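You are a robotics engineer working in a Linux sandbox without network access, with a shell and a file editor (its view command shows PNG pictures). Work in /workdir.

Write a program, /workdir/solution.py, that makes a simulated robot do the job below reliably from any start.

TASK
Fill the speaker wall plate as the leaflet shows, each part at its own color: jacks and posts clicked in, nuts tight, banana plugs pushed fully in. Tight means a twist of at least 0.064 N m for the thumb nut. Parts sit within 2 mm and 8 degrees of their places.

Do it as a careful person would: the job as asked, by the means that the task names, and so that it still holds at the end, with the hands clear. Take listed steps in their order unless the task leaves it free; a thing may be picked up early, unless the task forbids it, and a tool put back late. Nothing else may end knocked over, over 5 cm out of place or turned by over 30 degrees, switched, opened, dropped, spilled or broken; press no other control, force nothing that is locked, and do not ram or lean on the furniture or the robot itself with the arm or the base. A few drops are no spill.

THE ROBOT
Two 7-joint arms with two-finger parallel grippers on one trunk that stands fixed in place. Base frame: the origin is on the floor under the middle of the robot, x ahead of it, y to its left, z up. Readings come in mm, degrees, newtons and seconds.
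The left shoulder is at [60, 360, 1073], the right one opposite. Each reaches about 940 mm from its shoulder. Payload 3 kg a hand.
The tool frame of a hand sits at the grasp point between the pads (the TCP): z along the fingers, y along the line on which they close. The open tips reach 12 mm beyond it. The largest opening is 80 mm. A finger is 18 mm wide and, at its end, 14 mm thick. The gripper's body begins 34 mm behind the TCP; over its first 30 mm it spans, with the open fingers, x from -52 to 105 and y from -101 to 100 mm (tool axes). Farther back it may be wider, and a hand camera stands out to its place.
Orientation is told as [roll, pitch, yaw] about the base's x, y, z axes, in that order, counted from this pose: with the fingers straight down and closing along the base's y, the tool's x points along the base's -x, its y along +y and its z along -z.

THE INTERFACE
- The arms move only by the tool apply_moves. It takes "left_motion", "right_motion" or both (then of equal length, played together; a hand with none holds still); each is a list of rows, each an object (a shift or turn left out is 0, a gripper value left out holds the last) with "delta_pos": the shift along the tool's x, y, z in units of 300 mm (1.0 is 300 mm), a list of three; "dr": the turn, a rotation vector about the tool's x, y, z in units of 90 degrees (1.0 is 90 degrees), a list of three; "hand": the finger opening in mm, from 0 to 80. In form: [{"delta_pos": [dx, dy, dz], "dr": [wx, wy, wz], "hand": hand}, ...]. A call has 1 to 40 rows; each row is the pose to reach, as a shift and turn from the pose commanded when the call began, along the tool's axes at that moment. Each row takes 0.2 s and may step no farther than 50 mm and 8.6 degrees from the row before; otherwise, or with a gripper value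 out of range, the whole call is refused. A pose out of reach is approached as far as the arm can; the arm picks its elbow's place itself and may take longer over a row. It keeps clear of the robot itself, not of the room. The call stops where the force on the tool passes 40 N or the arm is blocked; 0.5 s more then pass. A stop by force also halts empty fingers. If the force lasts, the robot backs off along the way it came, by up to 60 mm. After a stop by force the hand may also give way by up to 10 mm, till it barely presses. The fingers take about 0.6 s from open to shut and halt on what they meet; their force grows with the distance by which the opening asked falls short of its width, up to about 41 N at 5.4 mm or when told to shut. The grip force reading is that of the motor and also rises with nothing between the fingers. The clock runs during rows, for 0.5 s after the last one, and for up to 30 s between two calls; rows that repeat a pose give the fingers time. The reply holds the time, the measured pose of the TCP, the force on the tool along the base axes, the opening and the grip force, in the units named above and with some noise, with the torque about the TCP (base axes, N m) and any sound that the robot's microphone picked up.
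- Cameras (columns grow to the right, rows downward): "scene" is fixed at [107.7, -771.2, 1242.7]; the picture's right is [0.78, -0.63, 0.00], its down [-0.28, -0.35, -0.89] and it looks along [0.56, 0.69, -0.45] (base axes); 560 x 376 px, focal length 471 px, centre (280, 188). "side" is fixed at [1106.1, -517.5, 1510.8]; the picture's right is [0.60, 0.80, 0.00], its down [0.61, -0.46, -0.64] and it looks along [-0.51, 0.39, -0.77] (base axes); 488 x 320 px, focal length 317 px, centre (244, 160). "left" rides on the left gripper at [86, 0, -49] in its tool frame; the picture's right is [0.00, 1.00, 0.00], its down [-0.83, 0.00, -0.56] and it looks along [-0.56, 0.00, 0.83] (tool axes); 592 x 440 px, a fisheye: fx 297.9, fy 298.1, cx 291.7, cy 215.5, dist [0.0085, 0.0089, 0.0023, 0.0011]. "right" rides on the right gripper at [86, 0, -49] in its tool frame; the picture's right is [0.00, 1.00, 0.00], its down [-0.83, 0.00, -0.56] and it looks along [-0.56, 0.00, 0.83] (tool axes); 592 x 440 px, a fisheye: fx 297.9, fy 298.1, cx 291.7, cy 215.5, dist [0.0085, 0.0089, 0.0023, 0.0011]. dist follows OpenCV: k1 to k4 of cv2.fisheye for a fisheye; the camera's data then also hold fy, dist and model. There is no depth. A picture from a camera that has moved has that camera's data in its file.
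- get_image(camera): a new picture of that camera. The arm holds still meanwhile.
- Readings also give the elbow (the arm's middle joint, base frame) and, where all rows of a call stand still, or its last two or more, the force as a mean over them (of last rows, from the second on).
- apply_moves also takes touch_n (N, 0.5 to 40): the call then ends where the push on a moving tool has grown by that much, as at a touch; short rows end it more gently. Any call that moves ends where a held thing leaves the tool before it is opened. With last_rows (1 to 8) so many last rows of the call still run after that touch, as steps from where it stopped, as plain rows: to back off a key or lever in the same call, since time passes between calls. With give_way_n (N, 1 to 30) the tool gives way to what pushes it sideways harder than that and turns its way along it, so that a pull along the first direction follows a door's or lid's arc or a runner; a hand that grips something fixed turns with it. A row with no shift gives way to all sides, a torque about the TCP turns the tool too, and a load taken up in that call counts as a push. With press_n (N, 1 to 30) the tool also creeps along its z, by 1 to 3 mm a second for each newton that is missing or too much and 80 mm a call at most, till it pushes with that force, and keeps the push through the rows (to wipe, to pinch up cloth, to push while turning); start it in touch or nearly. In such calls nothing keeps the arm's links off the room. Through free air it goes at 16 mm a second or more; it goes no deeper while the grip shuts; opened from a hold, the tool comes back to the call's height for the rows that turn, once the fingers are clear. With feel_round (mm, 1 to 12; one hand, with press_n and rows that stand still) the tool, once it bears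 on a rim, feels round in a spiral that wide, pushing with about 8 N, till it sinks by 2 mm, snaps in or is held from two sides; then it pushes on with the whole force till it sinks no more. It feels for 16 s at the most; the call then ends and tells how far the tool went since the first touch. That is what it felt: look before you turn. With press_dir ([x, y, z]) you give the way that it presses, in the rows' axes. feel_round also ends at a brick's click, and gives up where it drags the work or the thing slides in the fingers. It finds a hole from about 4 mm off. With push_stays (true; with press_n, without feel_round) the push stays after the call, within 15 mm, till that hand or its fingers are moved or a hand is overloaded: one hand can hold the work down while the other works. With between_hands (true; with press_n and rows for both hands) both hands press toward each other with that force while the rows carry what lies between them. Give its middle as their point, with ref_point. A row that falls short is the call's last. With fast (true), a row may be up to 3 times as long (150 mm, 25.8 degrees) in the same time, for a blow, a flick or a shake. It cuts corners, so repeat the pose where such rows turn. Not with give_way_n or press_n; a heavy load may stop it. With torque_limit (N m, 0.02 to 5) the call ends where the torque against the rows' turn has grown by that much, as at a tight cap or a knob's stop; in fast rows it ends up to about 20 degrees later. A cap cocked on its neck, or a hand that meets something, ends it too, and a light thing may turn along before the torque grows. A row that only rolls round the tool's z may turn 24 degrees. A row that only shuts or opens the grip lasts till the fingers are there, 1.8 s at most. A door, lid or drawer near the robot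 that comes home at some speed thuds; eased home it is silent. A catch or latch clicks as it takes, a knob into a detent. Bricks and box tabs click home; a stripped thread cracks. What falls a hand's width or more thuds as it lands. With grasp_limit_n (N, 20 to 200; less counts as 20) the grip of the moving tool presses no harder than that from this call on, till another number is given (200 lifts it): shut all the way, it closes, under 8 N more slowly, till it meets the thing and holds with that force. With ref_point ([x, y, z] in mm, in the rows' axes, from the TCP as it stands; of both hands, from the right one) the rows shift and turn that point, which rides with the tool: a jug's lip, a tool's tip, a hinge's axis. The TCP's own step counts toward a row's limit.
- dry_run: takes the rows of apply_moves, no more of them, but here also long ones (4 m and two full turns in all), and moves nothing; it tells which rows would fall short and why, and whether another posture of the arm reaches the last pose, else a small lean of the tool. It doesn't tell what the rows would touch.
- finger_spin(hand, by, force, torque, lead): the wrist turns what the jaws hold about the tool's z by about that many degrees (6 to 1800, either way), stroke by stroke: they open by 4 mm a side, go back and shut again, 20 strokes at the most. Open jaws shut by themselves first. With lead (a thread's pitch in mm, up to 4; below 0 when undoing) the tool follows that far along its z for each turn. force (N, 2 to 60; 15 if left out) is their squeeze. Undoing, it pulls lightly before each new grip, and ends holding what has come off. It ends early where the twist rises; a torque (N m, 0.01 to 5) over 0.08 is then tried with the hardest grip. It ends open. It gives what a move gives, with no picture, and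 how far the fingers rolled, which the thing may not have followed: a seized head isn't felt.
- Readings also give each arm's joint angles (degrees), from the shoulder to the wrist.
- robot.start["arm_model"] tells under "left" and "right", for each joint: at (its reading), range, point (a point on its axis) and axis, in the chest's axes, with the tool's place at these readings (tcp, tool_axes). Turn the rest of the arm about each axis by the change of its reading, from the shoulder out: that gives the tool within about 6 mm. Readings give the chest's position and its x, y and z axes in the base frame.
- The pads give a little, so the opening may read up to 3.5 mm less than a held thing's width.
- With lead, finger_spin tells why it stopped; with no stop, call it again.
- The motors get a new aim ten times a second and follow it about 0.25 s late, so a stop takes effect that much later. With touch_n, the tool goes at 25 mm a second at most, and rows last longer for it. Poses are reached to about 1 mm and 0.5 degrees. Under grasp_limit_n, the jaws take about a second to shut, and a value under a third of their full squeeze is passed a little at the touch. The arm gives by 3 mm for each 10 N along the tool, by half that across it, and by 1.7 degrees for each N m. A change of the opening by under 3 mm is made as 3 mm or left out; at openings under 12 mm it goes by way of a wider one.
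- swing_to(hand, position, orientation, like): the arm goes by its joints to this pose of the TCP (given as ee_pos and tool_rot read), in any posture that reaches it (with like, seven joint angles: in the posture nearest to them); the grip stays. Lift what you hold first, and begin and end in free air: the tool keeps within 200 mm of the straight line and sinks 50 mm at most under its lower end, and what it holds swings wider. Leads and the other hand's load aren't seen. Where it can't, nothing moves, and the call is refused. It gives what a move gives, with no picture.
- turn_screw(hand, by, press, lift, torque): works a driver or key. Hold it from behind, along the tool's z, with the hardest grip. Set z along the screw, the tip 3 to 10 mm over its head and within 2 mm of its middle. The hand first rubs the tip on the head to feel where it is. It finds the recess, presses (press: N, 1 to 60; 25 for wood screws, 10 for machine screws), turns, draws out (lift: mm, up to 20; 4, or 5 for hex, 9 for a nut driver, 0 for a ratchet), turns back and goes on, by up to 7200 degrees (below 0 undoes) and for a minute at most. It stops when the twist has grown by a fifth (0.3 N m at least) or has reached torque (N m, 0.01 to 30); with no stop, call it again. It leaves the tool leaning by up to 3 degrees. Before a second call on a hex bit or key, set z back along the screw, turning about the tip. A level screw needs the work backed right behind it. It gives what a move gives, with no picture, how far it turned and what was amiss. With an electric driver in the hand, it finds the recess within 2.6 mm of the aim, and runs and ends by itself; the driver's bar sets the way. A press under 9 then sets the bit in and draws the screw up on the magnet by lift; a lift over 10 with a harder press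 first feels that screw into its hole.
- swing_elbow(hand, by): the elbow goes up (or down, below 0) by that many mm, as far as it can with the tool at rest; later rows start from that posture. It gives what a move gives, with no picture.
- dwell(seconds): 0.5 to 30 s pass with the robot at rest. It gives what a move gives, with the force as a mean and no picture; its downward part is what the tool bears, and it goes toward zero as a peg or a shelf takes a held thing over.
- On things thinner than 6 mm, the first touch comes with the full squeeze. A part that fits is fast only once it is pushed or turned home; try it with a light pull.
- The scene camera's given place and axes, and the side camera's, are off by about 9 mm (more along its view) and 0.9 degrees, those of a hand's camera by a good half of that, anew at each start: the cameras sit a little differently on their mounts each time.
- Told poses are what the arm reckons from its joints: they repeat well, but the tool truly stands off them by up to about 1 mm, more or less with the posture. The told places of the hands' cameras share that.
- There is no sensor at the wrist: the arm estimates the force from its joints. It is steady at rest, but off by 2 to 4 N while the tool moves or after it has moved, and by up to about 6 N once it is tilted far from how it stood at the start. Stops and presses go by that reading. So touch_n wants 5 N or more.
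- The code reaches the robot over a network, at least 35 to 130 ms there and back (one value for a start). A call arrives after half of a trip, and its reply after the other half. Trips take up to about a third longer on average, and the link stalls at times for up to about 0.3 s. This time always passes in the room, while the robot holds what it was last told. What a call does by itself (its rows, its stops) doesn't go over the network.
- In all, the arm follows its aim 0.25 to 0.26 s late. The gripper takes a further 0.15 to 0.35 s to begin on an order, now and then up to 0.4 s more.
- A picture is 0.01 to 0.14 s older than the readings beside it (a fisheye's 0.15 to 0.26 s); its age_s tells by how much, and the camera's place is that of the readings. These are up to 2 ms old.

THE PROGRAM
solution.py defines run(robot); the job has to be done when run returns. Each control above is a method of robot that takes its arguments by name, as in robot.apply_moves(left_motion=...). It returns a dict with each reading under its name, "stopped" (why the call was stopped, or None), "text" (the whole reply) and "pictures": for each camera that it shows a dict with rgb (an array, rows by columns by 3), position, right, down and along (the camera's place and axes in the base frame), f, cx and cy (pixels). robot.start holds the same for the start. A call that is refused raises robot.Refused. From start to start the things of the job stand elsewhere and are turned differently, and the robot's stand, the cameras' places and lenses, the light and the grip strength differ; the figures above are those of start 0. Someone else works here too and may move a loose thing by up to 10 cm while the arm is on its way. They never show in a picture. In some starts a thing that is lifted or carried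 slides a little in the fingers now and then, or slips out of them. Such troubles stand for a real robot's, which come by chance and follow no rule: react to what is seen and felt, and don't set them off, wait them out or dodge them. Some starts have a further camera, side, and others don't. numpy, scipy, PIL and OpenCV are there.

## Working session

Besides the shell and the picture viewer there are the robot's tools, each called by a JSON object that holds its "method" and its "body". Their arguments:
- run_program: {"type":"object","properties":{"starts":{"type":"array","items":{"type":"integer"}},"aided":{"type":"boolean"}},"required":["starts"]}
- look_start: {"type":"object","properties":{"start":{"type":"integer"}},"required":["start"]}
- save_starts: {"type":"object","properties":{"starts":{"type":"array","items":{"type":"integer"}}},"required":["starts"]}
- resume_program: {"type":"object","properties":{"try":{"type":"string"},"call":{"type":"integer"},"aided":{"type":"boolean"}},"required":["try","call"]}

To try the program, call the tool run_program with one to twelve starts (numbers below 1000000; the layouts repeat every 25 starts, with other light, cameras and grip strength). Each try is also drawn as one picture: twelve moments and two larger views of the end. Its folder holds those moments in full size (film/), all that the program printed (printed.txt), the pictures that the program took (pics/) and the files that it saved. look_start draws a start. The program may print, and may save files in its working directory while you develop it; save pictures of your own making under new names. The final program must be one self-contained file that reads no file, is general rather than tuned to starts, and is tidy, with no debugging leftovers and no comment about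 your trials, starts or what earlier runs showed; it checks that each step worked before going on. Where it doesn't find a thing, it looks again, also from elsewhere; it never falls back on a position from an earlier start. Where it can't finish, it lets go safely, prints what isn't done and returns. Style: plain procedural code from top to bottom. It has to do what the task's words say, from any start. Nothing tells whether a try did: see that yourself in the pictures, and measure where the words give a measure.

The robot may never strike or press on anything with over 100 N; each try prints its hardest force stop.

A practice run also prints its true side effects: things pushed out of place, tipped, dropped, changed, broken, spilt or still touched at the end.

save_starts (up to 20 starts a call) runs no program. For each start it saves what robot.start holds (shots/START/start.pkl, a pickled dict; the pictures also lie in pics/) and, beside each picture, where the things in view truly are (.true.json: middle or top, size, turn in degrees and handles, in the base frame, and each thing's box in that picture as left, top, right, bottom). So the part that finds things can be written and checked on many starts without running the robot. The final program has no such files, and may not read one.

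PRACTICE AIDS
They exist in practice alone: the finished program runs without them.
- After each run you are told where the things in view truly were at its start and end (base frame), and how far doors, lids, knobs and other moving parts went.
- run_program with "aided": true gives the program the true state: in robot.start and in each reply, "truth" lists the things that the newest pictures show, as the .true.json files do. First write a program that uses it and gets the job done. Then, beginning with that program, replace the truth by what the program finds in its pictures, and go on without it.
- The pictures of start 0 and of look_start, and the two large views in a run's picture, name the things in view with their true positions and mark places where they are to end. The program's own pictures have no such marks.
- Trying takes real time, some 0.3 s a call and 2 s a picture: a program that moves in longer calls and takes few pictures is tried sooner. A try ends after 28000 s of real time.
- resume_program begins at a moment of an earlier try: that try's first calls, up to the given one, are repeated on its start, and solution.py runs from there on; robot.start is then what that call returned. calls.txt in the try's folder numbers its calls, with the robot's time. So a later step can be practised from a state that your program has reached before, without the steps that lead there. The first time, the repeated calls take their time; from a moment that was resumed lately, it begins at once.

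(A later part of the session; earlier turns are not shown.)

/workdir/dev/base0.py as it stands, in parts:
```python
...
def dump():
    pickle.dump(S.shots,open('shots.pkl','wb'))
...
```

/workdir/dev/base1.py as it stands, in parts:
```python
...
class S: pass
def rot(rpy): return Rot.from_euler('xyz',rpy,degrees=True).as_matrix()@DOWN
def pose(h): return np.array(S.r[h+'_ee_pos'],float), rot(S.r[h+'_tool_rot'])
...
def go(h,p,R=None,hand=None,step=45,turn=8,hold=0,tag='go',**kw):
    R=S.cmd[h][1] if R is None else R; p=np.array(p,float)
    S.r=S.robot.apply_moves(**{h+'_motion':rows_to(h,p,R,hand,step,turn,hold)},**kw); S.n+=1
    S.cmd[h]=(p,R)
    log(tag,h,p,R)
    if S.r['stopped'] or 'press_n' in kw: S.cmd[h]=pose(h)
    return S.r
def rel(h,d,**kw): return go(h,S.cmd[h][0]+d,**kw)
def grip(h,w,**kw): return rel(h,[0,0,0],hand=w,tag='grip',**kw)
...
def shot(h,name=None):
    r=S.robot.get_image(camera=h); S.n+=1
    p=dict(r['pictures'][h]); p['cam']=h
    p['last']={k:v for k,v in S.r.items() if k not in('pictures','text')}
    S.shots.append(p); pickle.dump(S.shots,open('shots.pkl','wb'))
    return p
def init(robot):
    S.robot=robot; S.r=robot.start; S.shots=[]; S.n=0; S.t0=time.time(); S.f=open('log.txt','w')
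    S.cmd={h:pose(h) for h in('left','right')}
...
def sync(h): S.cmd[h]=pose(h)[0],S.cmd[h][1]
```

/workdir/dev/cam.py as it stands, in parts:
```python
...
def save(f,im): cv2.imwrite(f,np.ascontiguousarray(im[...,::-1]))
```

View /workdir/v/a.png

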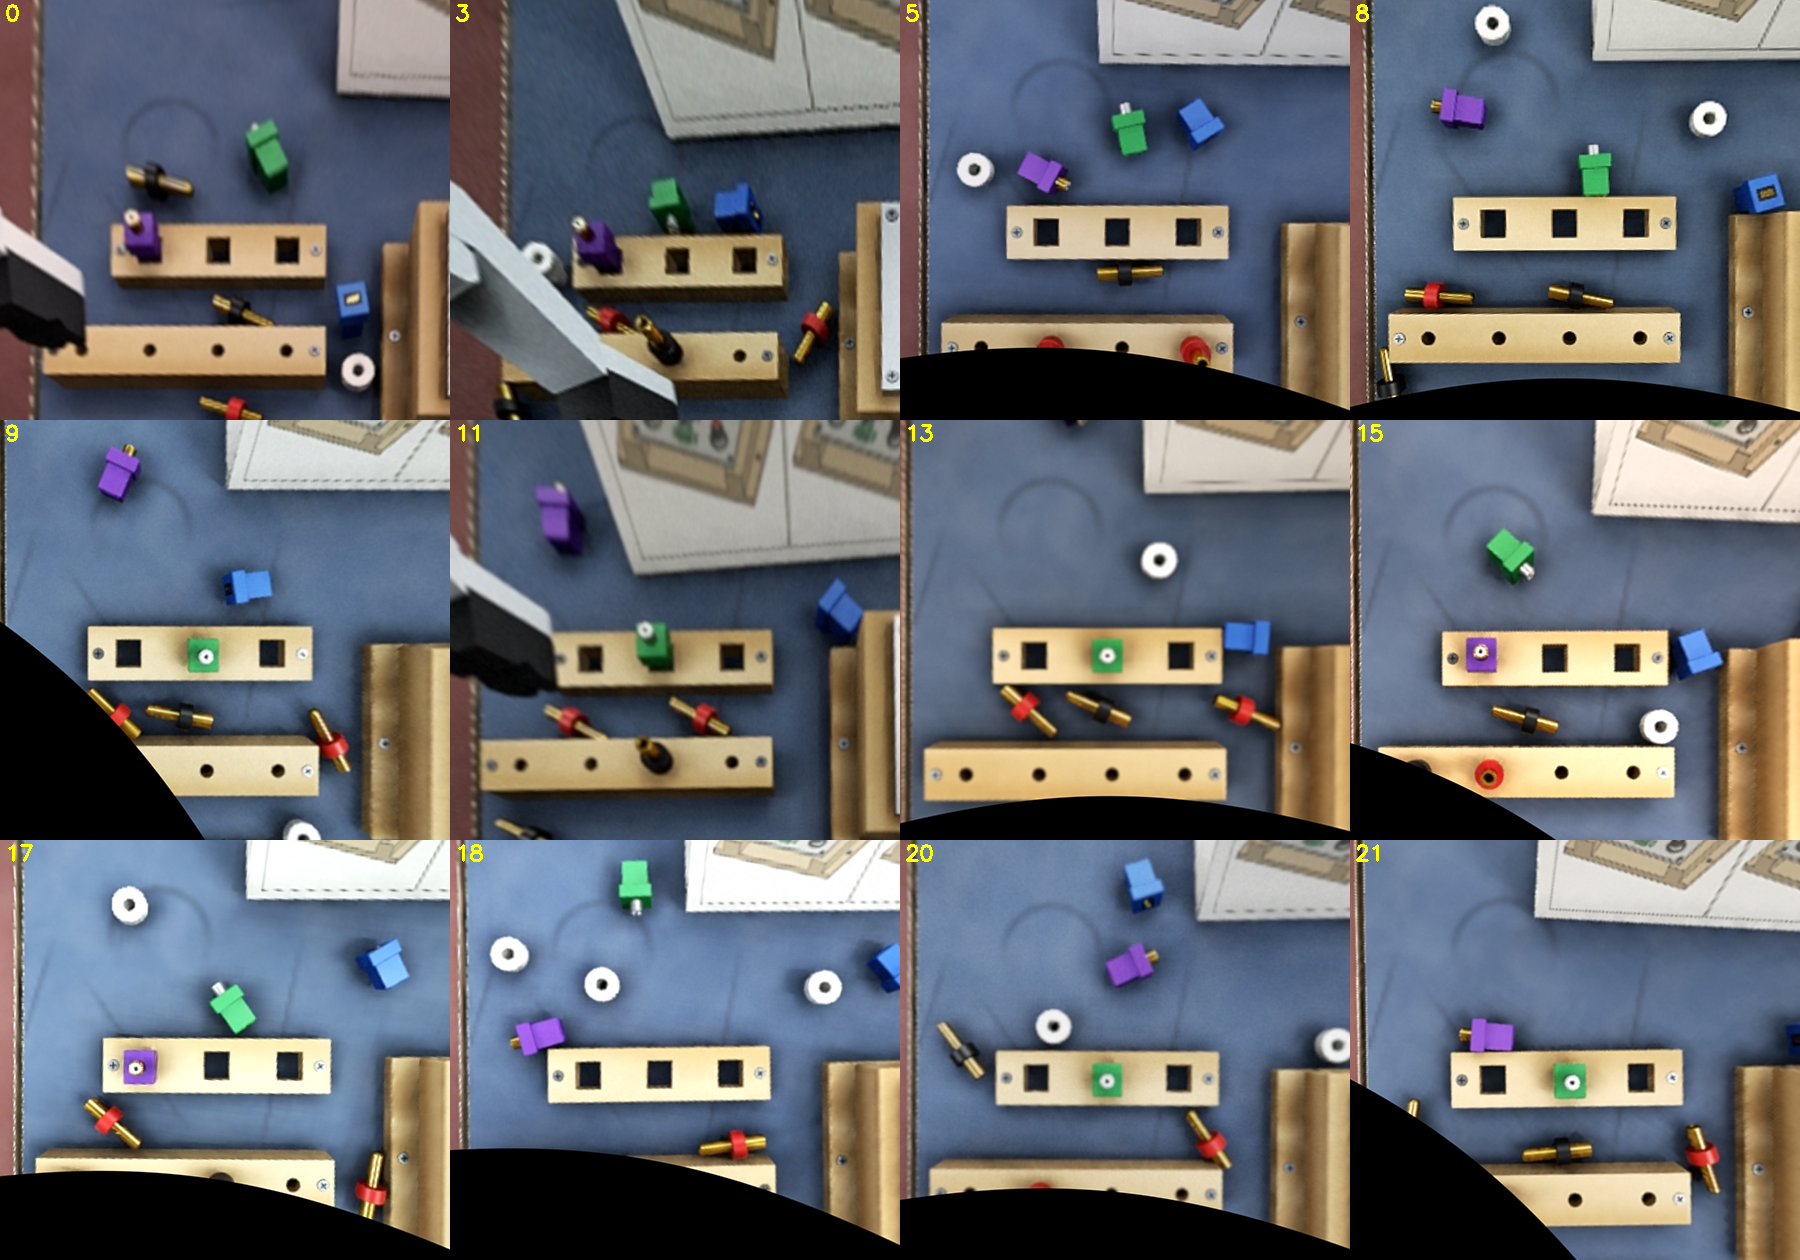

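```bash
cd /workdir; cat > dev/e27.py <<'E'
def rec(h,tag):
    S.data.append((tag,h,S.cmd[h],{k:v for k,v in S.r.items() if k.startswith(h)})); pickle.dump(S.data,open('data.pkl','wb'))
def probe(h,p,R,z0):
    go(h,[p[0],p[1],z0+70],R,hand=0); go(h,[p[0],p[1],z0+4],step=15,hold=2); rec(h,'free')
    rad=np.array(p[:2])-[60,360 if h=='left' else -360]; rad/=np.linalg.norm(rad)
    for d,k,t in ((1,.25,0),(4,.25,0),(7,.25,0),(10,.25,0),(10,.45,0),(10,.05,0),(10,.25,2),(10,.25,-2),(10,.25,0),(4,.25,0)):
        go(h,np.r_[p[:2]-rad*k*d+t*np.array([-rad[1],rad[0]]),z0-d],step=3,hold=3); rec(h,'press')
    go(h,[p[0],p[1],z0+4],step=3,hold=2); rec(h,'free'); rel(h,[0,0,70])
def run(robot):
    init(robot); L,R='left','right'; D=rot([0,0,0]); S.data=[]
    T=robot.start['truth']; T=T['things'] if isinstance(T,dict) else T
    p=max([t['centre'] for t in T if t['name']=='banana plug'],key=lambda c:c[1])
    C=np.array([p[0]-24,p[1]+181,740.]); print('C',C,file=S.f)
    pickle.dump(robot.start['arm_model'],open('arm.pkl','wb'))
    purple=C[0]==586
    h,o=(L,R) if purple else (R,L)
    park={L:[420,400,1020],R:[420,-400,1020]}
    go(o,park[o],D)
    J=C+[62.3,277.5 if purple else 230,0]; H=C+[0 if purple else -33,0,44.5]
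    go(h,J+[0,0,90],D,hand=34,hold=1); shot(h); go(h,J+[0,0,35],step=15,hold=1); grip(h,0,grasp_limit_n=20); grip(h,0,grasp_limit_n=200); shot(h)
    rel(h,[0,0,25],step=10); rel(h,[0,0,55]); go(h,H+[0,0,42],hold=1); shot(h)
    go(h,H+[0,0,5],step=2,touch_n=6,tag='touch'); shot(h)
    if pose(h)[0][2]>810:
        sync(h); rel(h,[0,0,0],hold=2,press_n=6,feel_round=3,tag='feel'); S.cmd[h]=pose(h)[0],D
        go(h,np.r_[S.cmd[h][0][:2],785],step=2,touch_n=6,tag='touch')
    sync(h); p=S.cmd[h][0]
    for d in (1,3,5,7,9,11,13,15):
        go(h,p+[-.22*d,0,-d],step=1,hold=2)
        if 'heard' in S.r['text']: break
    go(h,pose(h)[0],step=3,hold=1); rel(h,[0,0,3],hold=2,tag='pull'); rel(h,[0,0,-3],hold=1); shot(h)
    grip(h,34); rel(h,[0,0,40]); grip(h,0); rel(h,[0,0,-40],step=2,touch_n=6,tag='top'); sync(h); rel(h,[0,0,40],hand=60,hold=3); shot(h)
    probe(h,C+[0,30,0],D,796.8); probe(h,C+[-86,227,0],D,761.7)
    go(h,park[h],D)
    probe(o,C+[0,-30,0],rot([0,0,0]),796.8)
E
cat dev/base1.py dev/e27.py > solution.py
```

```text
(no output)
```

{"method": "run_program", "body": {"starts": [17,20,13,9], "aided": true}}

```text
start 17: the program ran to its end; ended at 112 s after 76 calls; force stops 0; side effects: none; picture: runs/031_start17/film.png
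truly, at the start (base frame, mm): insulating bushing middle [690.0, -49.0, 747.0], turned 136.0 degrees; banana plug middle [610.0, -363.0, 767.0], turned -90.0 degrees; insulating bushing middle [755.0, 198.0, 747.0], turned 132.0 degrees; banana plug middle [610.0, -271.0, 767.0], turned -90.0 degrees; insulating bushing middle [403.0, -77.0, 747.0], turned -84.0 degrees; banana plug middle [610.0, -409.0, 767.0], turned -90.0 degrees; insulating bushing middle [539.0, 84.0, 747.0], turned -45.0 degrees; banana plug middle [610.0, -317.0, 767.0], turned -90.0 degrees; binding post middle [575.0, 137.0, 762.0], turned -90.0 degrees; thumb nut middle [671.0, -245.0, 748.0], turned 7.0 degrees; binding post middle [575.0, 229.0, 762.0], turned -90.0 degrees; thumb nut middle [409.0, -299.0, 748.0], turned -177.0 degrees; binding post middle [570.0, 36.0, 749.0], turned -10.0 degrees; thumb nut middle [565.0, -252.0, 748.0], turned 139.0 degrees; binding post middle [610.0, 208.0, 749.0], turned -131.0 degrees; thumb nut middle [493.0, -297.0, 748.0], turned -25.0 degrees
truly, at the end (base frame, mm): insulating bushing middle [690.0, -49.0, 747.0], turned 136.0 degrees; banana plug middle [610.0, -363.0, 767.0], turned -90.0 degrees; insulating bushing middle [755.0, 198.0, 747.0], turned 132.0 degrees; banana plug middle [610.0, -271.0, 767.0], turned -90.0 degrees; insulating bushing middle [403.0, -77.0, 747.0], turned -84.0 degrees; banana plug middle [610.0, -409.0, 767.0], turned -90.0 degrees; insulating bushing middle [539.0, 84.0, 747.0], turned -45.0 degrees; banana plug middle [610.0, -317.0, 767.0], turned -90.0 degrees; binding post middle [575.0, 137.0, 762.0], turned -90.0 degrees; thumb nut middle [671.0, -245.0, 748.0], turned 7.0 degrees; binding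 post middle [575.0, 229.0, 762.0], turned -90.0 degrees; thumb nut middle [409.0, -299.0, 748.0], turned -177.0 degrees; binding post middle [570.0, 36.0, 749.0], turned -10.0 degrees; thumb nut middle [565.0, -252.0, 748.0], turned 139.0 degrees; binding post middle [610.0, 208.0, 749.0], turned -131.0 degrees; thumb nut middle [493.0, -297.0, 748.0], turned -25.0 degrees

start 20: the program ran to its end; ended at 108 s after 73 calls; force stops 0; side effects: none; picture: runs/031_start20/film.png
truly, at the start (base frame, mm): insulating bushing middle [387.0, 2.0, 747.0], turned -88.0 degrees; banana plug middle [560.0, -413.0, 767.0], turned -90.0 degrees; insulating bushing middle [482.0, 99.0, 747.0], turned 19.0 degrees; banana plug middle [560.0, -321.0, 767.0], turned -90.0 degrees; insulating bushing middle [635.0, 126.0, 747.0], turned 0.0 degrees; banana plug middle [560.0, -459.0, 767.0], turned -90.0 degrees; insulating bushing middle [623.0, -64.0, 747.0], turned 143.0 degrees; banana plug middle [560.0, -367.0, 767.0], turned -90.0 degrees; binding post middle [477.0, 45.0, 749.0], turned -85.0 degrees; thumb nut middle [522.0, -301.0, 748.0], turned 79.0 degrees; binding post middle [619.0, 190.0, 749.0], turned 37.0 degrees; thumb nut middle [389.0, -420.0, 748.0], turned -52.0 degrees; binding post middle [559.0, 21.0, 749.0], turned 35.0 degrees; thumb nut middle [505.0, -369.0, 748.0], turned -134.0 degrees; binding post middle [525.0, 133.0, 762.0], turned -90.0 degrees; thumb nut middle [365.0, -354.0, 748.0], turned -144.0 degrees
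truly, at the end (base frame, mm): insulating bushing middle [387.0, 2.0, 747.0], turned -88.0 degrees; banana plug middle [560.0, -413.0, 767.0], turned -90.0 degrees; insulating bushing middle [482.0, 99.0, 747.0], turned 19.0 degrees; banana plug middle [560.0, -321.0, 767.0], turned -90.0 degrees; insulating bushing middle [635.0, 126.0, 747.0], turned 0.0 degrees; banana plug middle [560.0, -459.0, 767.0], turned -90.0 degrees; insulating bushing middle [623.0, -64.0, 747.0], turned 143.0 degrees; banana plug middle [560.0, -367.0, 767.0], turned -90.0 degrees; binding post middle [477.0, 45.0, 749.0], turned -85.0 degrees; thumb nut middle [522.0, -301.0, 748.0], turned 79.0 degrees; binding post middle [619.0, 190.0, 749.0], turned 37.0 degrees; thumb nut middle [389.0, -420.0, 748.0], turned -52.0 degrees; binding post middle [559.0, 21.0, 749.0], turned 35.0 degrees; thumb nut middle [505.0, -369.0, 748.0], turned -134.0 degrees; binding post middle [525.0, 133.0, 762.0], turned -90.0 degrees; thumb nut middle [365.0, -354.0, 748.0], turned -144.0 degrees

start 13: the program ran to its end; ended at 113 s after 74 calls; force stops 0; side effects: none; picture: runs/031_start13/film.png
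truly, at the start (base frame, mm): insulating bushing middle [612.0, 106.0, 747.0], turned 167.0 degrees; banana plug middle [510.0, -363.0, 767.0], turned -90.0 degrees; insulating bushing middle [577.0, -76.0, 747.0], turned -5.0 degrees; banana plug middle [510.0, -271.0, 767.0], turned -90.0 degrees; insulating bushing middle [400.0, -61.0, 747.0], turned 79.0 degrees; banana plug middle [510.0, -409.0, 767.0], turned -90.0 degrees; insulating bushing middle [399.0, -15.0, 747.0], turned -42.0 degrees; banana plug middle [510.0, -317.0, 767.0], turned -90.0 degrees; binding post middle [516.0, 146.0, 749.0], turned 67.0 degrees; thumb nut middle [390.0, -206.0, 748.0], turned -116.0 degrees; binding post middle [433.0, 173.0, 749.0], turned -56.0 degrees; thumb nut middle [298.0, -387.0, 748.0], turned 32.0 degrees; binding post middle [512.0, 48.0, 749.0], turned -113.0 degrees; thumb nut middle [329.0, -260.0, 748.0], turned 79.0 degrees; binding post middle [513.0, 191.0, 749.0], turned -131.0 degrees; thumb nut middle [544.0, -342.0, 748.0], turned 67.0 degrees
truly, at the end (base frame, mm): insulating bushing middle [612.0, 106.0, 747.0], turned 167.0 degrees; banana plug middle [510.0, -363.0, 767.0], turned -90.0 degrees; insulating bushing middle [577.0, -76.0, 747.0], turned -5.0 degrees; banana plug middle [510.0, -271.0, 767.0], turned -90.0 degrees; insulating bushing middle [400.0, -61.0, 747.0], turned 79.0 degrees; banana plug middle [510.0, -409.0, 767.0], turned -90.0 degrees; insulating bushing middle [399.0, -15.0, 747.0], turned -42.0 degrees; banana plug middle [510.0, -317.0, 767.0], turned -90.0 degrees; binding post middle [516.0, 146.0, 749.0], turned 67.0 degrees; thumb nut middle [390.0, -206.0, 748.0], turned -116.0 degrees; binding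 post middle [433.0, 173.0, 749.0], turned -56.0 degrees; thumb nut middle [298.0, -387.0, 748.0], turned 32.0 degrees; binding post middle [512.0, 48.0, 749.0], turned -113.0 degrees; thumb nut middle [329.0, -260.0, 748.0], turned 79.0 degrees; binding post middle [513.0, 191.0, 749.0], turned -131.0 degrees; thumb nut middle [544.0, -342.0, 748.0], turned 67.0 degrees

start 9: the program ran to its end; ended at 117 s after 74 calls; force stops 0; side effects: none; picture: runs/031_start9/film.png
truly, at the start (base frame, mm): insulating bushing middle [575.0, 22.0, 749.0], turned 99.0 degrees; banana plug middle [660.0, -413.0, 767.0], turned -90.0 degrees; insulating bushing middle [505.0, -42.0, 747.0], turned 64.0 degrees; banana plug middle [660.0, -321.0, 767.0], turned -90.0 degrees; insulating bushing middle [521.0, 163.0, 747.0], turned -21.0 degrees; banana plug middle [660.0, -459.0, 767.0], turned -90.0 degrees; insulating bushing middle [555.0, -285.0, 747.0], turned 126.0 degrees; banana plug middle [660.0, -367.0, 767.0], turned -90.0 degrees; binding post middle [658.0, 104.0, 749.0], turned 80.0 degrees; thumb nut middle [465.0, -310.0, 748.0], turned -110.0 degrees; binding post middle [513.0, 214.0, 749.0], turned 15.0 degrees; thumb nut middle [585.0, -361.0, 748.0], turned -162.0 degrees; binding post middle [641.0, 2.0, 749.0], turned 29.0 degrees; thumb nut middle [557.0, -154.0, 748.0], turned -48.0 degrees; binding post middle [660.0, 149.0, 749.0], turned 47.0 degrees; thumb nut middle [483.0, -381.0, 748.0], turned -99.0 degrees
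truly, at the end (base frame, mm): insulating bushing middle [575.0, 22.0, 749.0], turned 99.0 degrees; banana plug middle [660.0, -413.0, 767.0], turned -90.0 degrees; insulating bushing middle [505.0, -42.0, 747.0], turned 64.0 degrees; banana plug middle [660.0, -321.0, 767.0], turned -90.0 degrees; insulating bushing middle [521.0, 163.0, 747.0], turned -21.0 degrees; banana plug middle [660.0, -459.0, 767.0], turned -90.0 degrees; insulating bushing middle [555.0, -285.0, 747.0], turned 126.0 degrees; banana plug middle [660.0, -367.0, 767.0], turned -90.0 degrees; binding post middle [658.0, 104.0, 749.0], turned 80.0 degrees; thumb nut middle [465.0, -310.0, 748.0], turned -110.0 degrees; binding post middle [513.0, 214.0, 749.0], turned 15.0 degrees; thumb nut middle [585.0, -361.0, 748.0], turned -162.0 degrees; binding post middle [641.0, 2.0, 749.0], turned 29.0 degrees; thumb nut middle [557.0, -154.0, 748.0], turned -48.0 degrees; binding post middle [660.0, 149.0, 749.0], turned 47.0 degrees; thumb nut middle [483.0, -381.0, 748.0], turned -99.0 degrees
```

```bash
cd /workdir; for s in 17 20 13 9; do head -32 runs/031_start$s/log.txt | sed -e "s/the force on the tool changed[^\"]*//; s/\] \[[^]]*\] F/] F/; s/Tz [^ ]* //; s/ t [0-9.]* rt [0-9]*//" | cut -c1-170 | sed -n '4,27p'; echo; done
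```

```text
4 go l [648.  187.3 775.1] err [-0.3 -0.2  0.1] F [-0.9, 0.1, 1.5] o 33.8 0.1 
5 grip l [648.  187.2 775.3] err [-0.3 -0.3  0.3] F [-1.0, 0.2, 1.5] o 18.0 16.3 
6 grip l [648.  187.2 775.3] err [-0.3 -0.3  0.3] F [-0.9, 0.1, 1.5] o 17.8 28.3 
8 go l [648.  187.3 800.3] err [-0.3 -0.2  0.3] F [0.0, -1.1, 0.5] o 17.8 27.7 
9 go l [647.9 188.  855.7] err [-0.4  0.5  0.7] F [1.4, -0.3, 1.6] o 17.8 28.2 
10 go l [585.7 -89.8 826.4] err [-0.3  0.2 -0.1] F [-0.4, 0.2, 1.4] o 17.8 27.7 
12 touch l [585.9 -90.  820.4] err [-0.1  0.  30.9] F [-0.1, 0.5, 1.7] o 17.8 28.2 ["stopped in row 6 (left hand): "]
14 feel l [583.5 -91.2 813.5] err [-2.4 -1.2 -6.9] F [-1.1, -0.1, 3.5] o 17.8 28.1 ['the left tool went since the first touch: [-2.5, -0.9, -6.9]', 'stopped in row 3 (lef
15 touch l [583.7 -91.2 812.2] err [ 0.2  0.  27.2] F [0.6, -0.2, -2.3] o 17.8 27.7 ["stopped in row 3 (left hand): "]
16 go l [583.7 -91.2 812.3] err [0.2 0.  1.1] F [-0.2, 0.8, 0.6] o 17.8 27.8 
17 go l [583.6 -91.2 811.6] err [0.6 0.  2.4] F [-0.8, 1.2, 3.4] o 17.8 27.9 
18 go l [583.5 -91.2 809.8] err [0.9 0.  2.6] F [0.5, 2.2, 3.7] o 17.8 28.1 
19 go l [583.3 -91.2 808.4] err [1.1 0.  3.2] F [1.4, 0.7, 4.6] o 17.8 27.8 
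20 go l [583.4 -91.2 807.9] err [1.7 0.  4.7] F [0.7, 1.3, 7.1] o 17.8 28.0 
21 go l [583.3 -91.3 807.4] err [ 2.  -0.1  6.2] F [1.5, 3.0, 9.8] o 17.8 28.7 
22 go l [583.5 -91.2 806.6] err [2.7 0.  7.4] F [0.1, 4.0, 13.0] o 17.8 27.9 
23 go l [583.5 -91.2 806.2] err [3.1 0.  9. ] F [-0.7, 4.7, 14.8] o 17.8 28.1 
24 go l [583.7 -91.2 806.3] err [0.2 0.  0.1] F [0.4, 1.0, -0.7] o 17.8 27.9 
25 pull l [583.5 -91.2 808.9] err [ 0.   0.  -0.3] F [-0.4, 0.9, -2.3] o 17.8 28.5 
26 go l [583.5 -91.2 808.8] err [0.  0.  2.6] F [-2.3, 2.4, 3.5] o 17.8 27.8 
28 grip l [583.8 -91.3 806.8] err [ 0.3 -0.1  0.6] F [-0.6, 0.4, 1.3] o 33.8 0.2 
29 go l [583.4 -91.7 847.2] err [-0.1 -0.5  1. ] F [-0.7, 1.2, 1.0] o 33.8 0.0 
30 grip l [583.6 -91.9 847.3] err [ 0.1 -0.7  1.1] F [-0.6, 1.0, 1.6] o 0.0 22.1 
31 top l [584.5 -91.9 821. ] err [ 1.  -0.7 14.8] F [0.6, 0.4, 3.1] o 0.0 21.9 ["stopped in row 17 (left hand): "]

4 go r [598.6  89.7 775.2] err [ 0.3 -0.3  0.2] F [0.4, -0.3, 0.6] o 34.3 0.1 
5 grip r [598.6  89.6 775.2] err [ 0.3 -0.4  0.2] F [0.2, -0.4, 0.7] o 18.1 17.3 
6 grip r [598.6  89.6 775.2] err [ 0.3 -0.4  0.2] F [0.3, -0.5, 0.6] o 17.8 29.3 
8 go r [598.3  90.4 800.5] err [0.  0.4 0.5] F [0.6, -0.4, 0.4] o 17.8 28.9 
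9 go r [598.2  89.9 854.4] err [-0.1 -0.1 -0.6] F [1.8, 0.5, 0.4] o 17.8 28.7 
10 go r [ 503.1 -140.2  826.8] err [ 0.1 -0.2  0.3] F [1.4, 0.0, -0.1] o 17.8 28.7 
12 touch r [ 502.5 -140.   819.7] err [-0.5  0.  30.2] F [0.7, -0.1, 0.3] o 17.8 29.3 ["stopped in row 6 (right hand): "]
14 feel r [ 501.6 -140.2  807.4] err [ -0.9  -0.2 -12.3] F [0.8, 0.5, 1.3] o 17.8 29.0 ['the right tool went since the first touch: [-1.1, 0.0, -12.0]', 'stopped in row 3
15 touch r [ 501.6 -140.2  807.4] err [ 0.   0.  22.4] F [1.0, 0.1, 0.7] o 17.8 28.7 ["stopped in row 3 (right hand): "]
16 go r [ 501.6 -140.2  807.4] err [0.2 0.  1. ] F [0.3, -0.2, 3.0] o 17.8 28.6 
17 go r [ 501.6 -140.1  807.3] err [0.7 0.1 2.9] F [-1.2, -1.0, 7.8] o 17.8 28.8 
18 go r [ 501.5 -140.1  806.6] err [1.  0.1 4.2] F [0.1, -2.3, 11.1] o 17.8 29.1 
19 go r [ 501.5 -140.1  806.1] err [1.4 0.1 5.7] F [-0.9, -2.7, 13.7] o 17.8 29.1 
20 go r [ 501.4 -140.1  802.8] err [1.8 0.1 4.4] F [3.9, -0.9, 9.9] o 17.8 28.1 ['heard: snap']
21 go r [ 501.6 -140.   802.8] err [0.2 0.1 0. ] F [2.0, -0.6, 1.3] o 17.8 29.1 
22 pull r [ 501.6 -140.1  802.8] err [ 0.2  0.  -3. ] F [4.4, 0.6, -6.6] o 17.8 29.1 
23 go r [ 501.6 -140.1  802.8] err [0.2 0.  0. ] F [1.7, -0.7, 0.7] o 17.8 28.7 
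25 grip r [ 501.6 -140.1  802.8] err [0.2 0.  0. ] F [1.8, -0.7, 0.8] o 34.0 0.1 
26 go r [ 501.7 -139.8  842.7] err [ 0.3  0.3 -0.1] F [1.1, 0.0, -0.6] o 34.0 0.1 
27 grip r [ 501.6 -139.8  842.9] err [0.2 0.3 0.1] F [1.0, 0.0, -0.3] o 0.0 22.1 
28 top r [ 501.5 -139.8  813.8] err [ 0.1  0.3 11. ] F [1.7, -0.4, 1.2] o 0.0 23.0 ["stopped in row 17 (right hand): "]
29 go r [ 501.6 -140.5  853.3] err [ 0.1 -0.7 -0.5] F [1.8, -0.1, 0.8] o 60.2 0.0 
31 go r [ 535.9 -110.1  866.8] err [-0.1 -0.1  0. ] F [0.3, -2.3, -0.7] o 0.0 22.8 
32 go r [ 536.6 -110.3  800.6] err [ 0.6 -0.3 -0.2] F [1.1, -1.4, 1.3] o 0.0 22.8 

4 go r [548.9 139.8 775. ] err [ 0.6 -0.2  0. ] F [1.5, -1.8, 1.6] o 33.6 0.0 
5 grip r [548.3 140.3 775.1] err [0.  0.3 0.1] F [2.3, 0.4, 1.6] o 17.8 20.3 
6 grip r [548.3 140.3 775.1] err [0.  0.3 0.1] F [2.3, 0.3, 1.5] o 17.8 42.1 
8 go r [548.5 140.3 799.5] err [ 0.2  0.3 -0.5] F [1.6, -0.8, -1.0] o 17.8 41.7 
9 go r [548.  139.7 854.8] err [-0.3 -0.3 -0.2] F [0.7, -0.5, 1.2] o 17.8 42.3 
10 go r [453.  -90.1 826.2] err [ 0.  -0.1 -0.3] F [1.3, 0.8, 0.9] o 17.8 42.2 
12 touch r [452.5 -89.5 819.8] err [-0.5  0.5 30.3] F [0.1, -0.6, 2.1] o 17.8 42.4 ["stopped in row 6 (right hand): "]
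14 feel r [451.3 -89.4 807.7] err [ -1.2   0.1 -12.1] F [1.0, -0.3, 2.7] o 17.8 42.0 ['the right tool went since the first touch: [-1.1, 0.1, -11.9]', 'stopped in row 3 (
15 touch r [451.3 -89.4 807.6] err [ 0.   0.  22.6] F [0.6, -0.7, 2.6] o 17.8 42.0 ["stopped in row 3 (right hand): "]
16 go r [451.4 -89.4 807.6] err [0.3 0.  1. ] F [0.0, -1.3, 5.0] o 17.8 41.8 
17 go r [451.3 -89.4 807.5] err [0.7 0.  2.9] F [1.1, -2.3, 9.5] o 17.8 41.7 
18 go r [451.3 -89.4 807.2] err [1.1 0.  4.6] F [0.9, -2.5, 12.3] o 17.8 41.4 
19 go r [451.6 -89.5 806.2] err [ 1.8 -0.1  5.6] F [-0.2, -2.9, 15.7] o 17.8 41.9 
20 go r [451.5 -89.5 805.7] err [ 2.2 -0.1  7.1] F [0.3, -3.5, 17.8] o 17.8 42.0 
21 go r [451.4 -89.4 802. ] err [2.5 0.  5.4] F [3.2, -3.6, 13.9] o 17.8 42.1 ['heard: snap']
22 go r [451.6 -89.5 802. ] err [ 0.2 -0.1  0. ] F [1.1, 0.0, 2.6] o 17.8 42.1 
23 pull r [451.6 -89.5 802.2] err [ 0.2 -0.1 -2.8] F [2.5, 1.1, -6.2] o 17.8 42.2 
24 go r [451.6 -89.5 802.2] err [ 0.2 -0.1  0.2] F [0.5, -0.2, 1.6] o 17.8 42.7 
26 grip r [451.7 -89.5 802.2] err [ 0.3 -0.1  0.2] F [1.2, 0.1, 2.2] o 33.6 0.1 
27 go r [451.7 -89.6 841.7] err [ 0.3 -0.2 -0.3] F [1.1, -0.6, -0.1] o 33.6 0.1 
28 grip r [451.2 -89.6 842.2] err [-0.2 -0.2  0.2] F [3.1, 0.4, -1.5] o 0.0 32.1 
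29 top r [451.8 -89.4 813.1] err [ 0.4  0.  11.1] F [1.5, -0.3, 1.3] o 0.0 32.4 ["stopped in row 16 (right hand): "]
30 go r [451.8 -89.5 853.3] err [ 0.  -0.1  0.2] F [1.1, -1.2, 1.9] o 60.5 0.1 
32 go r [485.8 -60.1 866.9] err [-0.2 -0.1  0.1] F [1.6, -0.1, 1.1] o 0.0 22.8 

4 go r [698.6  90.4 775.4] err [0.3 0.4 0.4] F [-0.2, -0.5, 1.5] o 33.7 0.0 
5 grip r [698.7  90.4 775.6] err [0.4 0.4 0.6] F [-0.2, -0.5, 1.5] o 18.0 17.8 
6 grip r [698.7  90.4 775.6] err [0.4 0.4 0.6] F [-0.1, -0.6, 1.5] o 17.7 37.3 
8 go r [698.7  90.4 800.6] err [0.4 0.4 0.6] F [-0.4, 0.2, -0.7] o 17.7 36.8 
9 go r [698.6  90.2 854.9] err [ 0.3  0.2 -0.1] F [-0.7, 0.6, 0.0] o 17.7 36.8 
10 go r [ 603.1 -139.6  826.7] err [0.1 0.4 0.2] F [-0.8, -0.2, 0.4] o 17.7 37.0 
12 touch r [ 603.3 -139.4  820.4] err [ 0.3  0.6 30.9] F [-0.8, 0.1, 0.8] o 17.7 37.0 ["stopped in row 6 (right hand): "]
14 feel r [ 600.9 -139.9  808.2] err [ -2.4  -0.5 -12.2] F [-1.3, 0.2, 0.9] o 17.7 37.2 ['the right tool went since the first touch: [-2.6, -0.6, -12.3]', 'stopped in row
15 touch r [ 600.9 -139.9  807.7] err [ 0.   0.  22.7] F [-0.8, 0.4, 0.2] o 17.7 36.9 ["stopped in row 3 (right hand): "]
16 go r [ 600.9 -139.9  807.7] err [0.2 0.  1. ] F [-1.9, 0.2, 3.2] o 17.7 37.1 
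17 go r [ 600.9 -139.9  807.7] err [0.7 0.  3. ] F [-3.7, -0.6, 7.6] o 17.7 36.6 
18 go r [ 600.9 -140.   807.6] err [ 1.1 -0.1  4.9] F [-2.1, 0.6, 8.7] o 17.7 36.7 
19 go r [ 600.9 -139.8  806.8] err [1.5 0.1 6.1] F [-1.8, -0.8, 12.0] o 17.7 37.4 
20 go r [ 601.  -139.9  806.2] err [2.1 0.  7.5] F [-3.0, -1.5, 15.0] o 17.7 37.3 
21 go r [ 600.8 -140.2  802.3] err [ 2.3 -0.3  5.6] F [0.7, 0.1, 10.9] o 17.7 37.2 ['heard: snap']
22 go r [ 601.  -140.1  802.3] err [0.2 0.1 0. ] F [-0.5, 0.0, 1.2] o 17.7 37.2 
23 pull r [ 601.  -140.1  802.3] err [ 0.2  0.1 -3. ] F [1.9, 1.1, -5.6] o 17.7 36.5 
24 go r [ 601.  -140.1  802.3] err [0.2 0.1 0. ] F [-0.5, 0.1, -2.0] o 17.7 37.2 
26 grip r [ 601.2 -140.1  802.5] err [0.4 0.1 0.2] F [-1.0, -0.1, 0.8] o 33.7 0.0 
27 go r [ 600.8 -140.3  842.1] err [ 0.  -0.1 -0.2] F [-1.7, 0.5, -0.5] o 33.7 0.0 
28 grip r [ 601.5 -140.5  843. ] err [ 0.7 -0.3  0.7] F [-2.1, 0.7, 0.0] o 0.0 28.9 
29 top r [ 601.4 -140.4  813.4] err [ 0.6 -0.2 11.1] F [-1.0, 0.0, 0.7] o 0.0 28.4 ["stopped in row 17 (right hand): "]
30 go r [ 601.1 -140.5  853.2] err [-0.3 -0.1 -0.2] F [-1.7, -0.9, 0.3] o 60.2 0.0 
32 go r [ 635.6 -110.2  866.6] err [-0.4 -0.2 -0.2] F [-1.6, 0.2, -0.4] o 0.0 28.9 
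```

```bash
cd /workdir; cat > dev/sv3.py <<'E'
import sys; sys.path.insert(0,'/workdir/dev')
from cam import *
rows=[]
for d in sys.argv[1:]:
    sh=pickle.load(open(d+'/shots.pkl','rb'))
    rows.append(np.hstack([cv2.resize((255*(np.rot90(s['rgb'],2)[60:260,216:376]/255.)**.8).astype(np.uint8),None,fx=1.9,fy=1.9,interpolation=cv2.INTER_CUBIC) for s in sh[:6]]))
save('/workdir/v/a.png',np.vstack(rows))
E
python3 dev/sv3.py runs/031_start17 runs/031_start20 runs/031_start9
```

```text
(no output)
```

View /workdir/v/a.png

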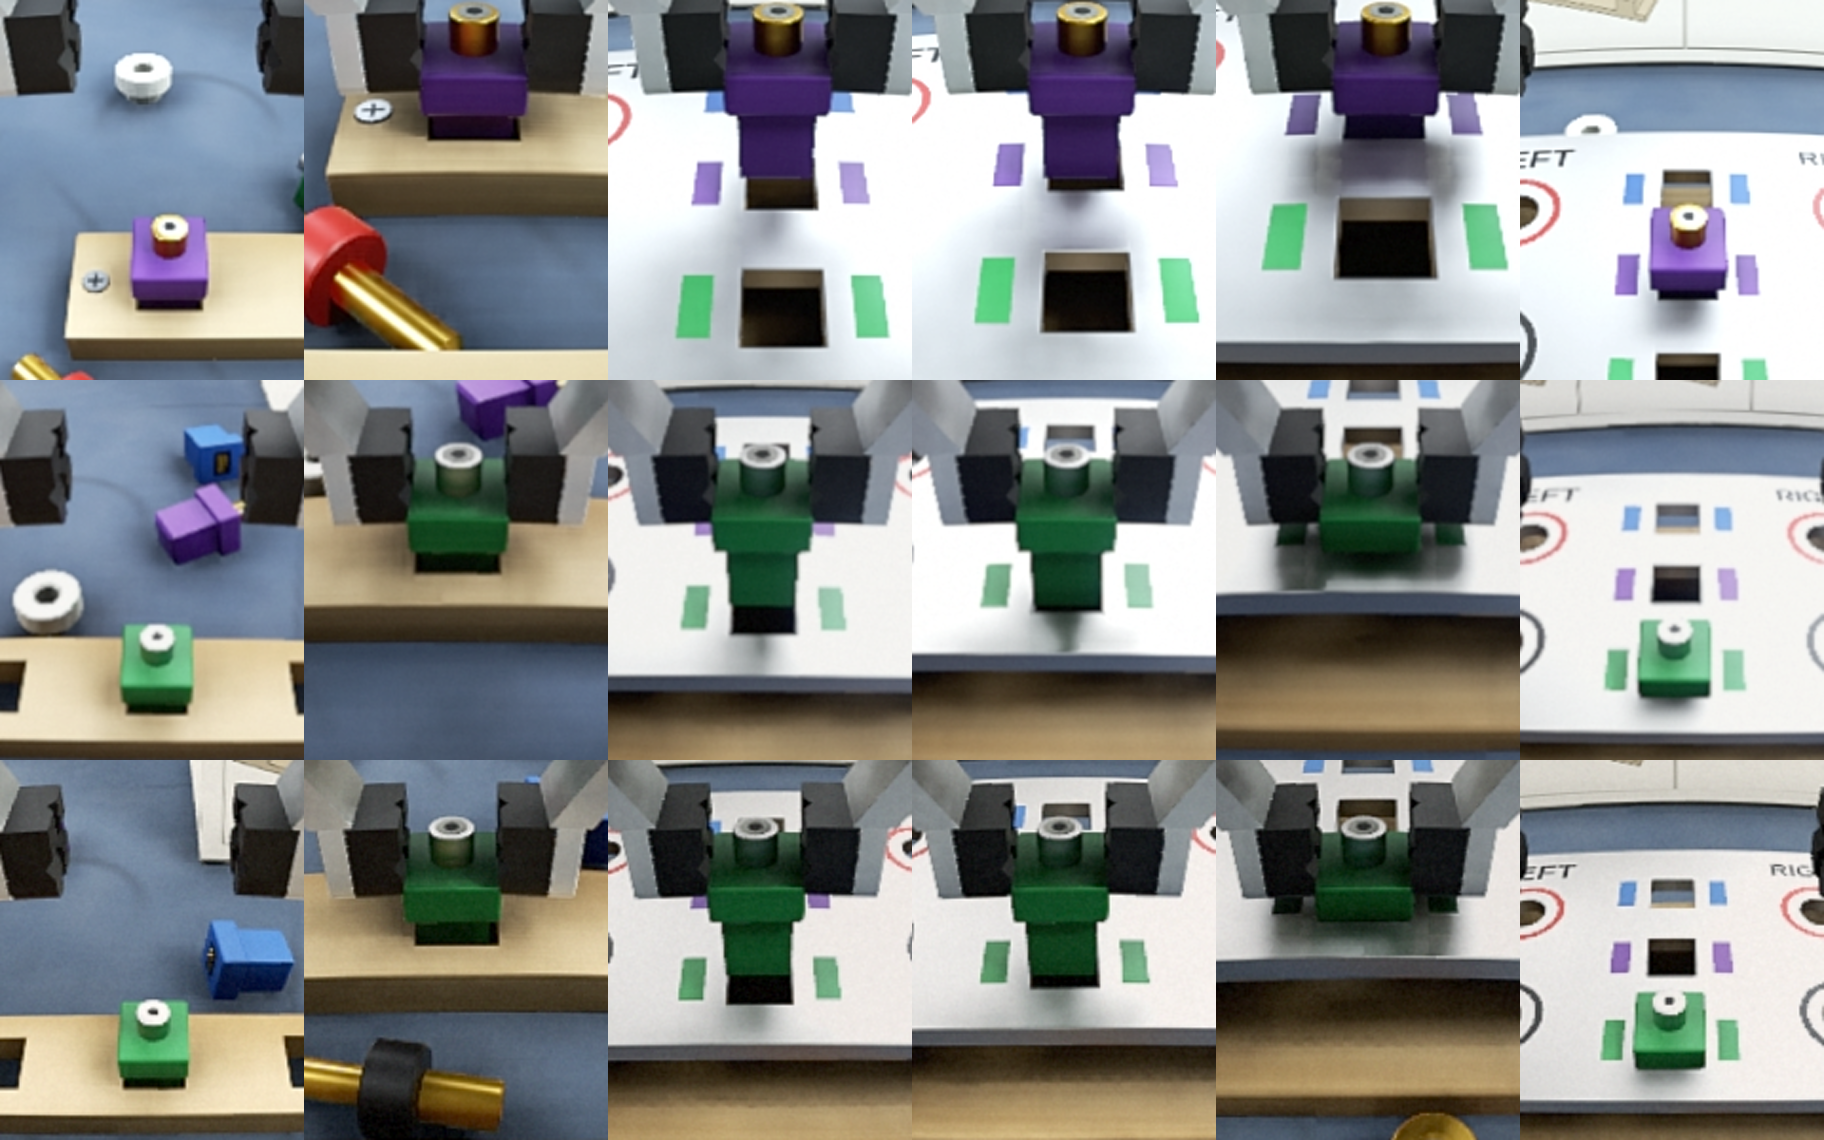

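```bash
cd /workdir; cat > dev/fitk.py <<'E'
import pickle,numpy as np
from scipy.spatial.transform import Rotation as Rot
from scipy.optimize import least_squares
np.set_printoptions(precision=2,suppress=True,linewidth=200)
DOWN=np.diag([-1.,1.,-1.])
def rot(rpy): return Rot.from_euler('xyz',rpy,degrees=True).as_matrix()@DOWN
def fk(m,q):
    R=np.eye(3);t=np.zeros(3);A=[];P=[]
    for j,a in zip(m['joints'],q):
        ax=R@j['axis'];p=R@j['point']+t;A.append(ax);P.append(p)
        r=Rot.from_rotvec(ax*(a-j['at']),degrees=True).as_matrix();R=r@R;t=r@(t-p)+p
    tcp=R@m['tcp']+t
    return tcp,np.vstack([np.cross(A,tcp-np.array(P)).T/1000,np.array(A).T])
am=pickle.load(open('runs/031_start9/arm.pkl','rb')); print(str(am['right'])[:700])
S=[]
for s in (17,20,13,9):
    am=pickle.load(open(f'runs/031_start{s}/arm.pkl','rb'));D=pickle.load(open(f'runs/031_start{s}/data.pkl','rb'))
    for k in range(0,len(D),12):
        g=D[k:k+12]; h=g[0][1]; o=[]
        for tag,h,(p,R),r in g:
            tcp,J=fk(am[h],r[h+'_joint angles'])
            d=np.r_[np.array(r[h+'_ee_pos'])-p,Rot.from_matrix(rot(r[h+'_tool_rot'])@R.T).as_rotvec(degrees=True)]
            o.append((d,np.r_[r[h+'_contact_force'],r[h+'_torque']],J,p))
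        S.append((s,h,o))
        print(s,h,p,tcp+[0,0,1073]-r[h+'_ee_pos'],'d',o[4][0]-o[0][0],'W',o[4][1]-o[0][1])
pickle.dump(S,open('dev/kdata.pkl','wb'))
for d,W,J,p in S[0][2]+S[7][2]:print(d,W)
E
python3 dev/fitk.py
```

```text
{'at': [12.04, 17.39, 4.39, 102.62, -1.48, 60.03, 17.0], 'range': [[-164.0, 164.0], [-99.0, 99.0], [-164.0, 164.0], [6.0, 174.0], [-164.0, 164.0], [-33.0, 179.0], [-209.0, 119.0]], 'point': [[60.0, -360.0, 0.0], [60.0, -360.0, 0.0], [152.4, -340.3, 301.6], [227.8, -317.8, 277.0], [586.0, -210.6, 156.7], [586.0, -210.6, 156.7], [670.2, -184.9, 49.7]], 'axis': [[0.0, 0.0, 1.0], [-0.2086, 0.978, 0.0], [0.2923, 0.0623, 0.9543], [-0.2794, 0.9599, 0.0229], [0.8286, 0.2531, -0.4993], [-0.2918, 0.9565, 0.0004], [0.0001, 0.0005, -1.0]], 'slides': [False, False, False, False, False, False, False], 'tcp': [670.2, -184.9, -50.3], 'tool_axes': [[-1.0, 0.0006, -0.0001], [0.0006, 1.0, 0.0005], [0.0001, 0.0Traceback (most recent call last):
  File "/workdir/dev/fitk.py", line 21, in <module>
    tcp,J=fk(am[h],r[h+'_joint angles'])
          ~~^^^^^^^^^^^^^^^^^^^^^^^^^^^^
  File "/workdir/dev/fitk.py", line 9, in fk
    for j,a in zip(m['joints'],q):
                   ~^^^^^^^^^^
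KeyError: 'joints'
```

```bash
cd /workdir; python3 - <<'E'
s=open('dev/fitk.py').read()
s=s.replace("""    for j,a in zip(m['joints'],q):
        ax=R@j['axis'];p=R@j['point']+t;A.append(ax);P.append(p)
        r=Rot.from_rotvec(ax*(a-j['at']),degrees=True)""","""    for i,a in enumerate(q):
        ax=R@m['axis'][i];p=R@m['point'][i]+t;A.append(ax);P.append(p)
        r=Rot.from_rotvec(ax*(a-m['at'][i]),degrees=True)""").replace("; print(str(am['right'])[:700])","")
open('dev/fitk.py','w').write(s)
E
python3 dev/fitk.py
```

```text
17 left [586.  -60.  800.8] [-0.07  0.05 -0.53] d [ 2.15 -1.56 11.6  -0.2  -0.3  -0.  ] W [-3.8   4.   22.4   0.08  0.14  0.03]
17 left [500.  137.  765.7] [-0.27 -0.17 -0.29] d [ 2.23 -1.03 11.6  -0.1  -0.2  -0.  ] W [-4.3   2.6  25.5  -0.01  0.28  0.03]
17 right [ 586.  -120.   800.8] [0.18 0.29 0.72] d [ 2.27  0.84 10.2   0.1  -0.3   0.  ] W [ 0.3  -1.   18.7  -0.07  0.16  0.12]
20 right [ 536.  -110.   800.8] [ 0.05 -0.29 -0.2 ] d [ 1.71  1.46 10.7   0.2  -0.2   0.  ] W [-0.5  -0.3  21.    0.02  0.27  0.02]
20 right [450.   87.  765.7] [0.79 0.51 0.55] d [ 1.34  1.78 10.5   0.2  -0.1  -0.  ] W [-1.3  -3.1  21.5  -0.15  0.26  0.13]
20 left [ 536.  -170.   800.8] [ 0.01 -0.24 -0.18] d [ 1.57 -1.66 10.8  -0.1  -0.1  -0.  ] W [-2.3   1.7  20.9   0.19  0.28 -0.09]
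13 right [486.  -60.  800.8] [ 0.28 -0.12  0.08] d [ 2.04  1.14 10.1   0.1  -0.1   0.  ] W [-2.   -0.7  23.5  -0.22  0.25 -0.06]
13 right [400.  137.  765.7] [-0.16  0.34 -0.11] d [ 1.41  2.16 10.    0.1  -0.1   0.  ] W [-1.7   0.2  16.8  -0.27  0.17 -0.03]
13 left [ 486.  -120.   800.8] [0.5  0.29 0.45] d [ 0.96 -2.27 10.5  -0.1  -0.2  -0.  ] W [-1.2   3.6  20.3   0.09  0.24  0.03]
9 right [ 636.  -110.   800.8] [ 0.13 -0.63 -0.4 ] d [ 1.99  1.   11.    0.1  -0.2   0.  ] W [-3.1  -2.8  20.9   0.    0.19  0.04]
9 right [550.   87.  765.7] [-0.24 -0.02 -0.28] d [ 2.05  1.38 11.1   0.2  -0.2   0.  ] W [-0.1  -3.   20.   -0.23  0.29  0.01]
9 left [ 636.  -170.   800.8] [-0.08  0.27 -0.81] d [ 2.34 -1.59  9.9  -0.2  -0.2  -0.  ] W [-0.8   1.7  15.6   0.14  0.01  0.  ]
[-0.7  0.9  0.1  0.   0.1 -0.2] [-0.1   1.4   2.4  -0.11  0.05  0.17]
[-0.3   0.74  2.7  -0.1   0.   -0.2 ] [-2.    3.    7.7  -0.14  0.01  0.2 ]
[ 0.28  0.28  5.7  -0.2  -0.1  -0.2 ] [-1.6   4.1  13.8  -0.11  0.05  0.18]
[ 0.87 -0.19  8.7  -0.2  -0.2  -0.2 ] [-1.6   3.5  18.8  -0.05  0.14  0.2 ]
[ 1.45 -0.66 11.7  -0.2  -0.2  -0.2 ] [-3.9   5.4  24.8  -0.03  0.19  0.2 ]
[ 2.92 -1.91 11.8  -0.3  -0.3  -0.2 ] [ 2.    1.2  22.3  -0.02  0.18  0.19]
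[-0.11  0.59 11.7  -0.2  -0.2  -0.2 ] [-6.    7.9  25.7  -0.04  0.17  0.18]
[ 0.21 -2.22 11.7  -0.2  -0.2  -0.2 ] [-5.5   2.1  24.4  -0.01  0.18  0.24]
[ 2.7  0.9 11.7 -0.2 -0.2 -0.2] [-0.2   6.6  24.   -0.03  0.21  0.16]
[ 1.45 -0.66 11.7  -0.2  -0.2  -0.2 ] [-3.8   5.6  24.7  -0.03  0.19  0.19]
[ 0.28  0.28  5.7  -0.2  -0.1  -0.2 ] [-1.4   4.1  13.7  -0.13  0.07  0.17]
[-0.6  1.1 -0.2  0.   0.1 -0.2] [ 0.4   1.1   2.4  -0.14  0.01  0.1 ]
[ 0.4  0.2  0.2  0.1 -0.1  0. ] [-0.1  -0.7   2.3   0.21 -0.3   0.05]
[ 0.54  0.51  1.2   0.   -0.1   0.  ] [-1.6  -0.9   4.3   0.07 -0.22  0.04]
[ 0.96  1.13  4.2   0.1  -0.2   0.  ] [-0.6   0.9   7.3   0.05 -0.2   0.02]
[ 1.39  1.74  7.2   0.1  -0.2   0.  ] [-2.1  -1.6  14.   -0.01 -0.14  0.03]
[ 1.81  2.36 10.2   0.2  -0.2   0.  ] [-1.8  -0.5  19.1  -0.06 -0.13  0.02]
[ 2.94  4.01 10.2   0.3  -0.3   0.  ] [ 0.1   2.2  19.9  -0.05 -0.11  0.02]
[ 0.68  0.71 10.2   0.1  -0.2   0.  ] [-4.2  -5.1  23.1  -0.09 -0.09  0.03]
[ 3.46  1.23 10.2   0.1  -0.3   0.  ] [ 0.3  -4.9  22.1  -0.09 -0.1   0.07]
[ 0.16  3.49 10.2   0.2  -0.2   0.  ] [-4.5  -0.2  21.6  -0.07 -0.09 -0.01]
[ 1.81  2.36 10.2   0.2  -0.2   0.  ] [-2.2  -1.4  21.6  -0.08 -0.11  0.01]
[ 0.96  1.13  4.2   0.1  -0.2   0.  ] [-1.1   0.1   9.6   0.02 -0.18  0.04]
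[ 0.1 -0.4 -0.3  0.1 -0.1 -0.1] [ 0.3  -1.1  -0.1   0.29 -0.14  0.03]
```

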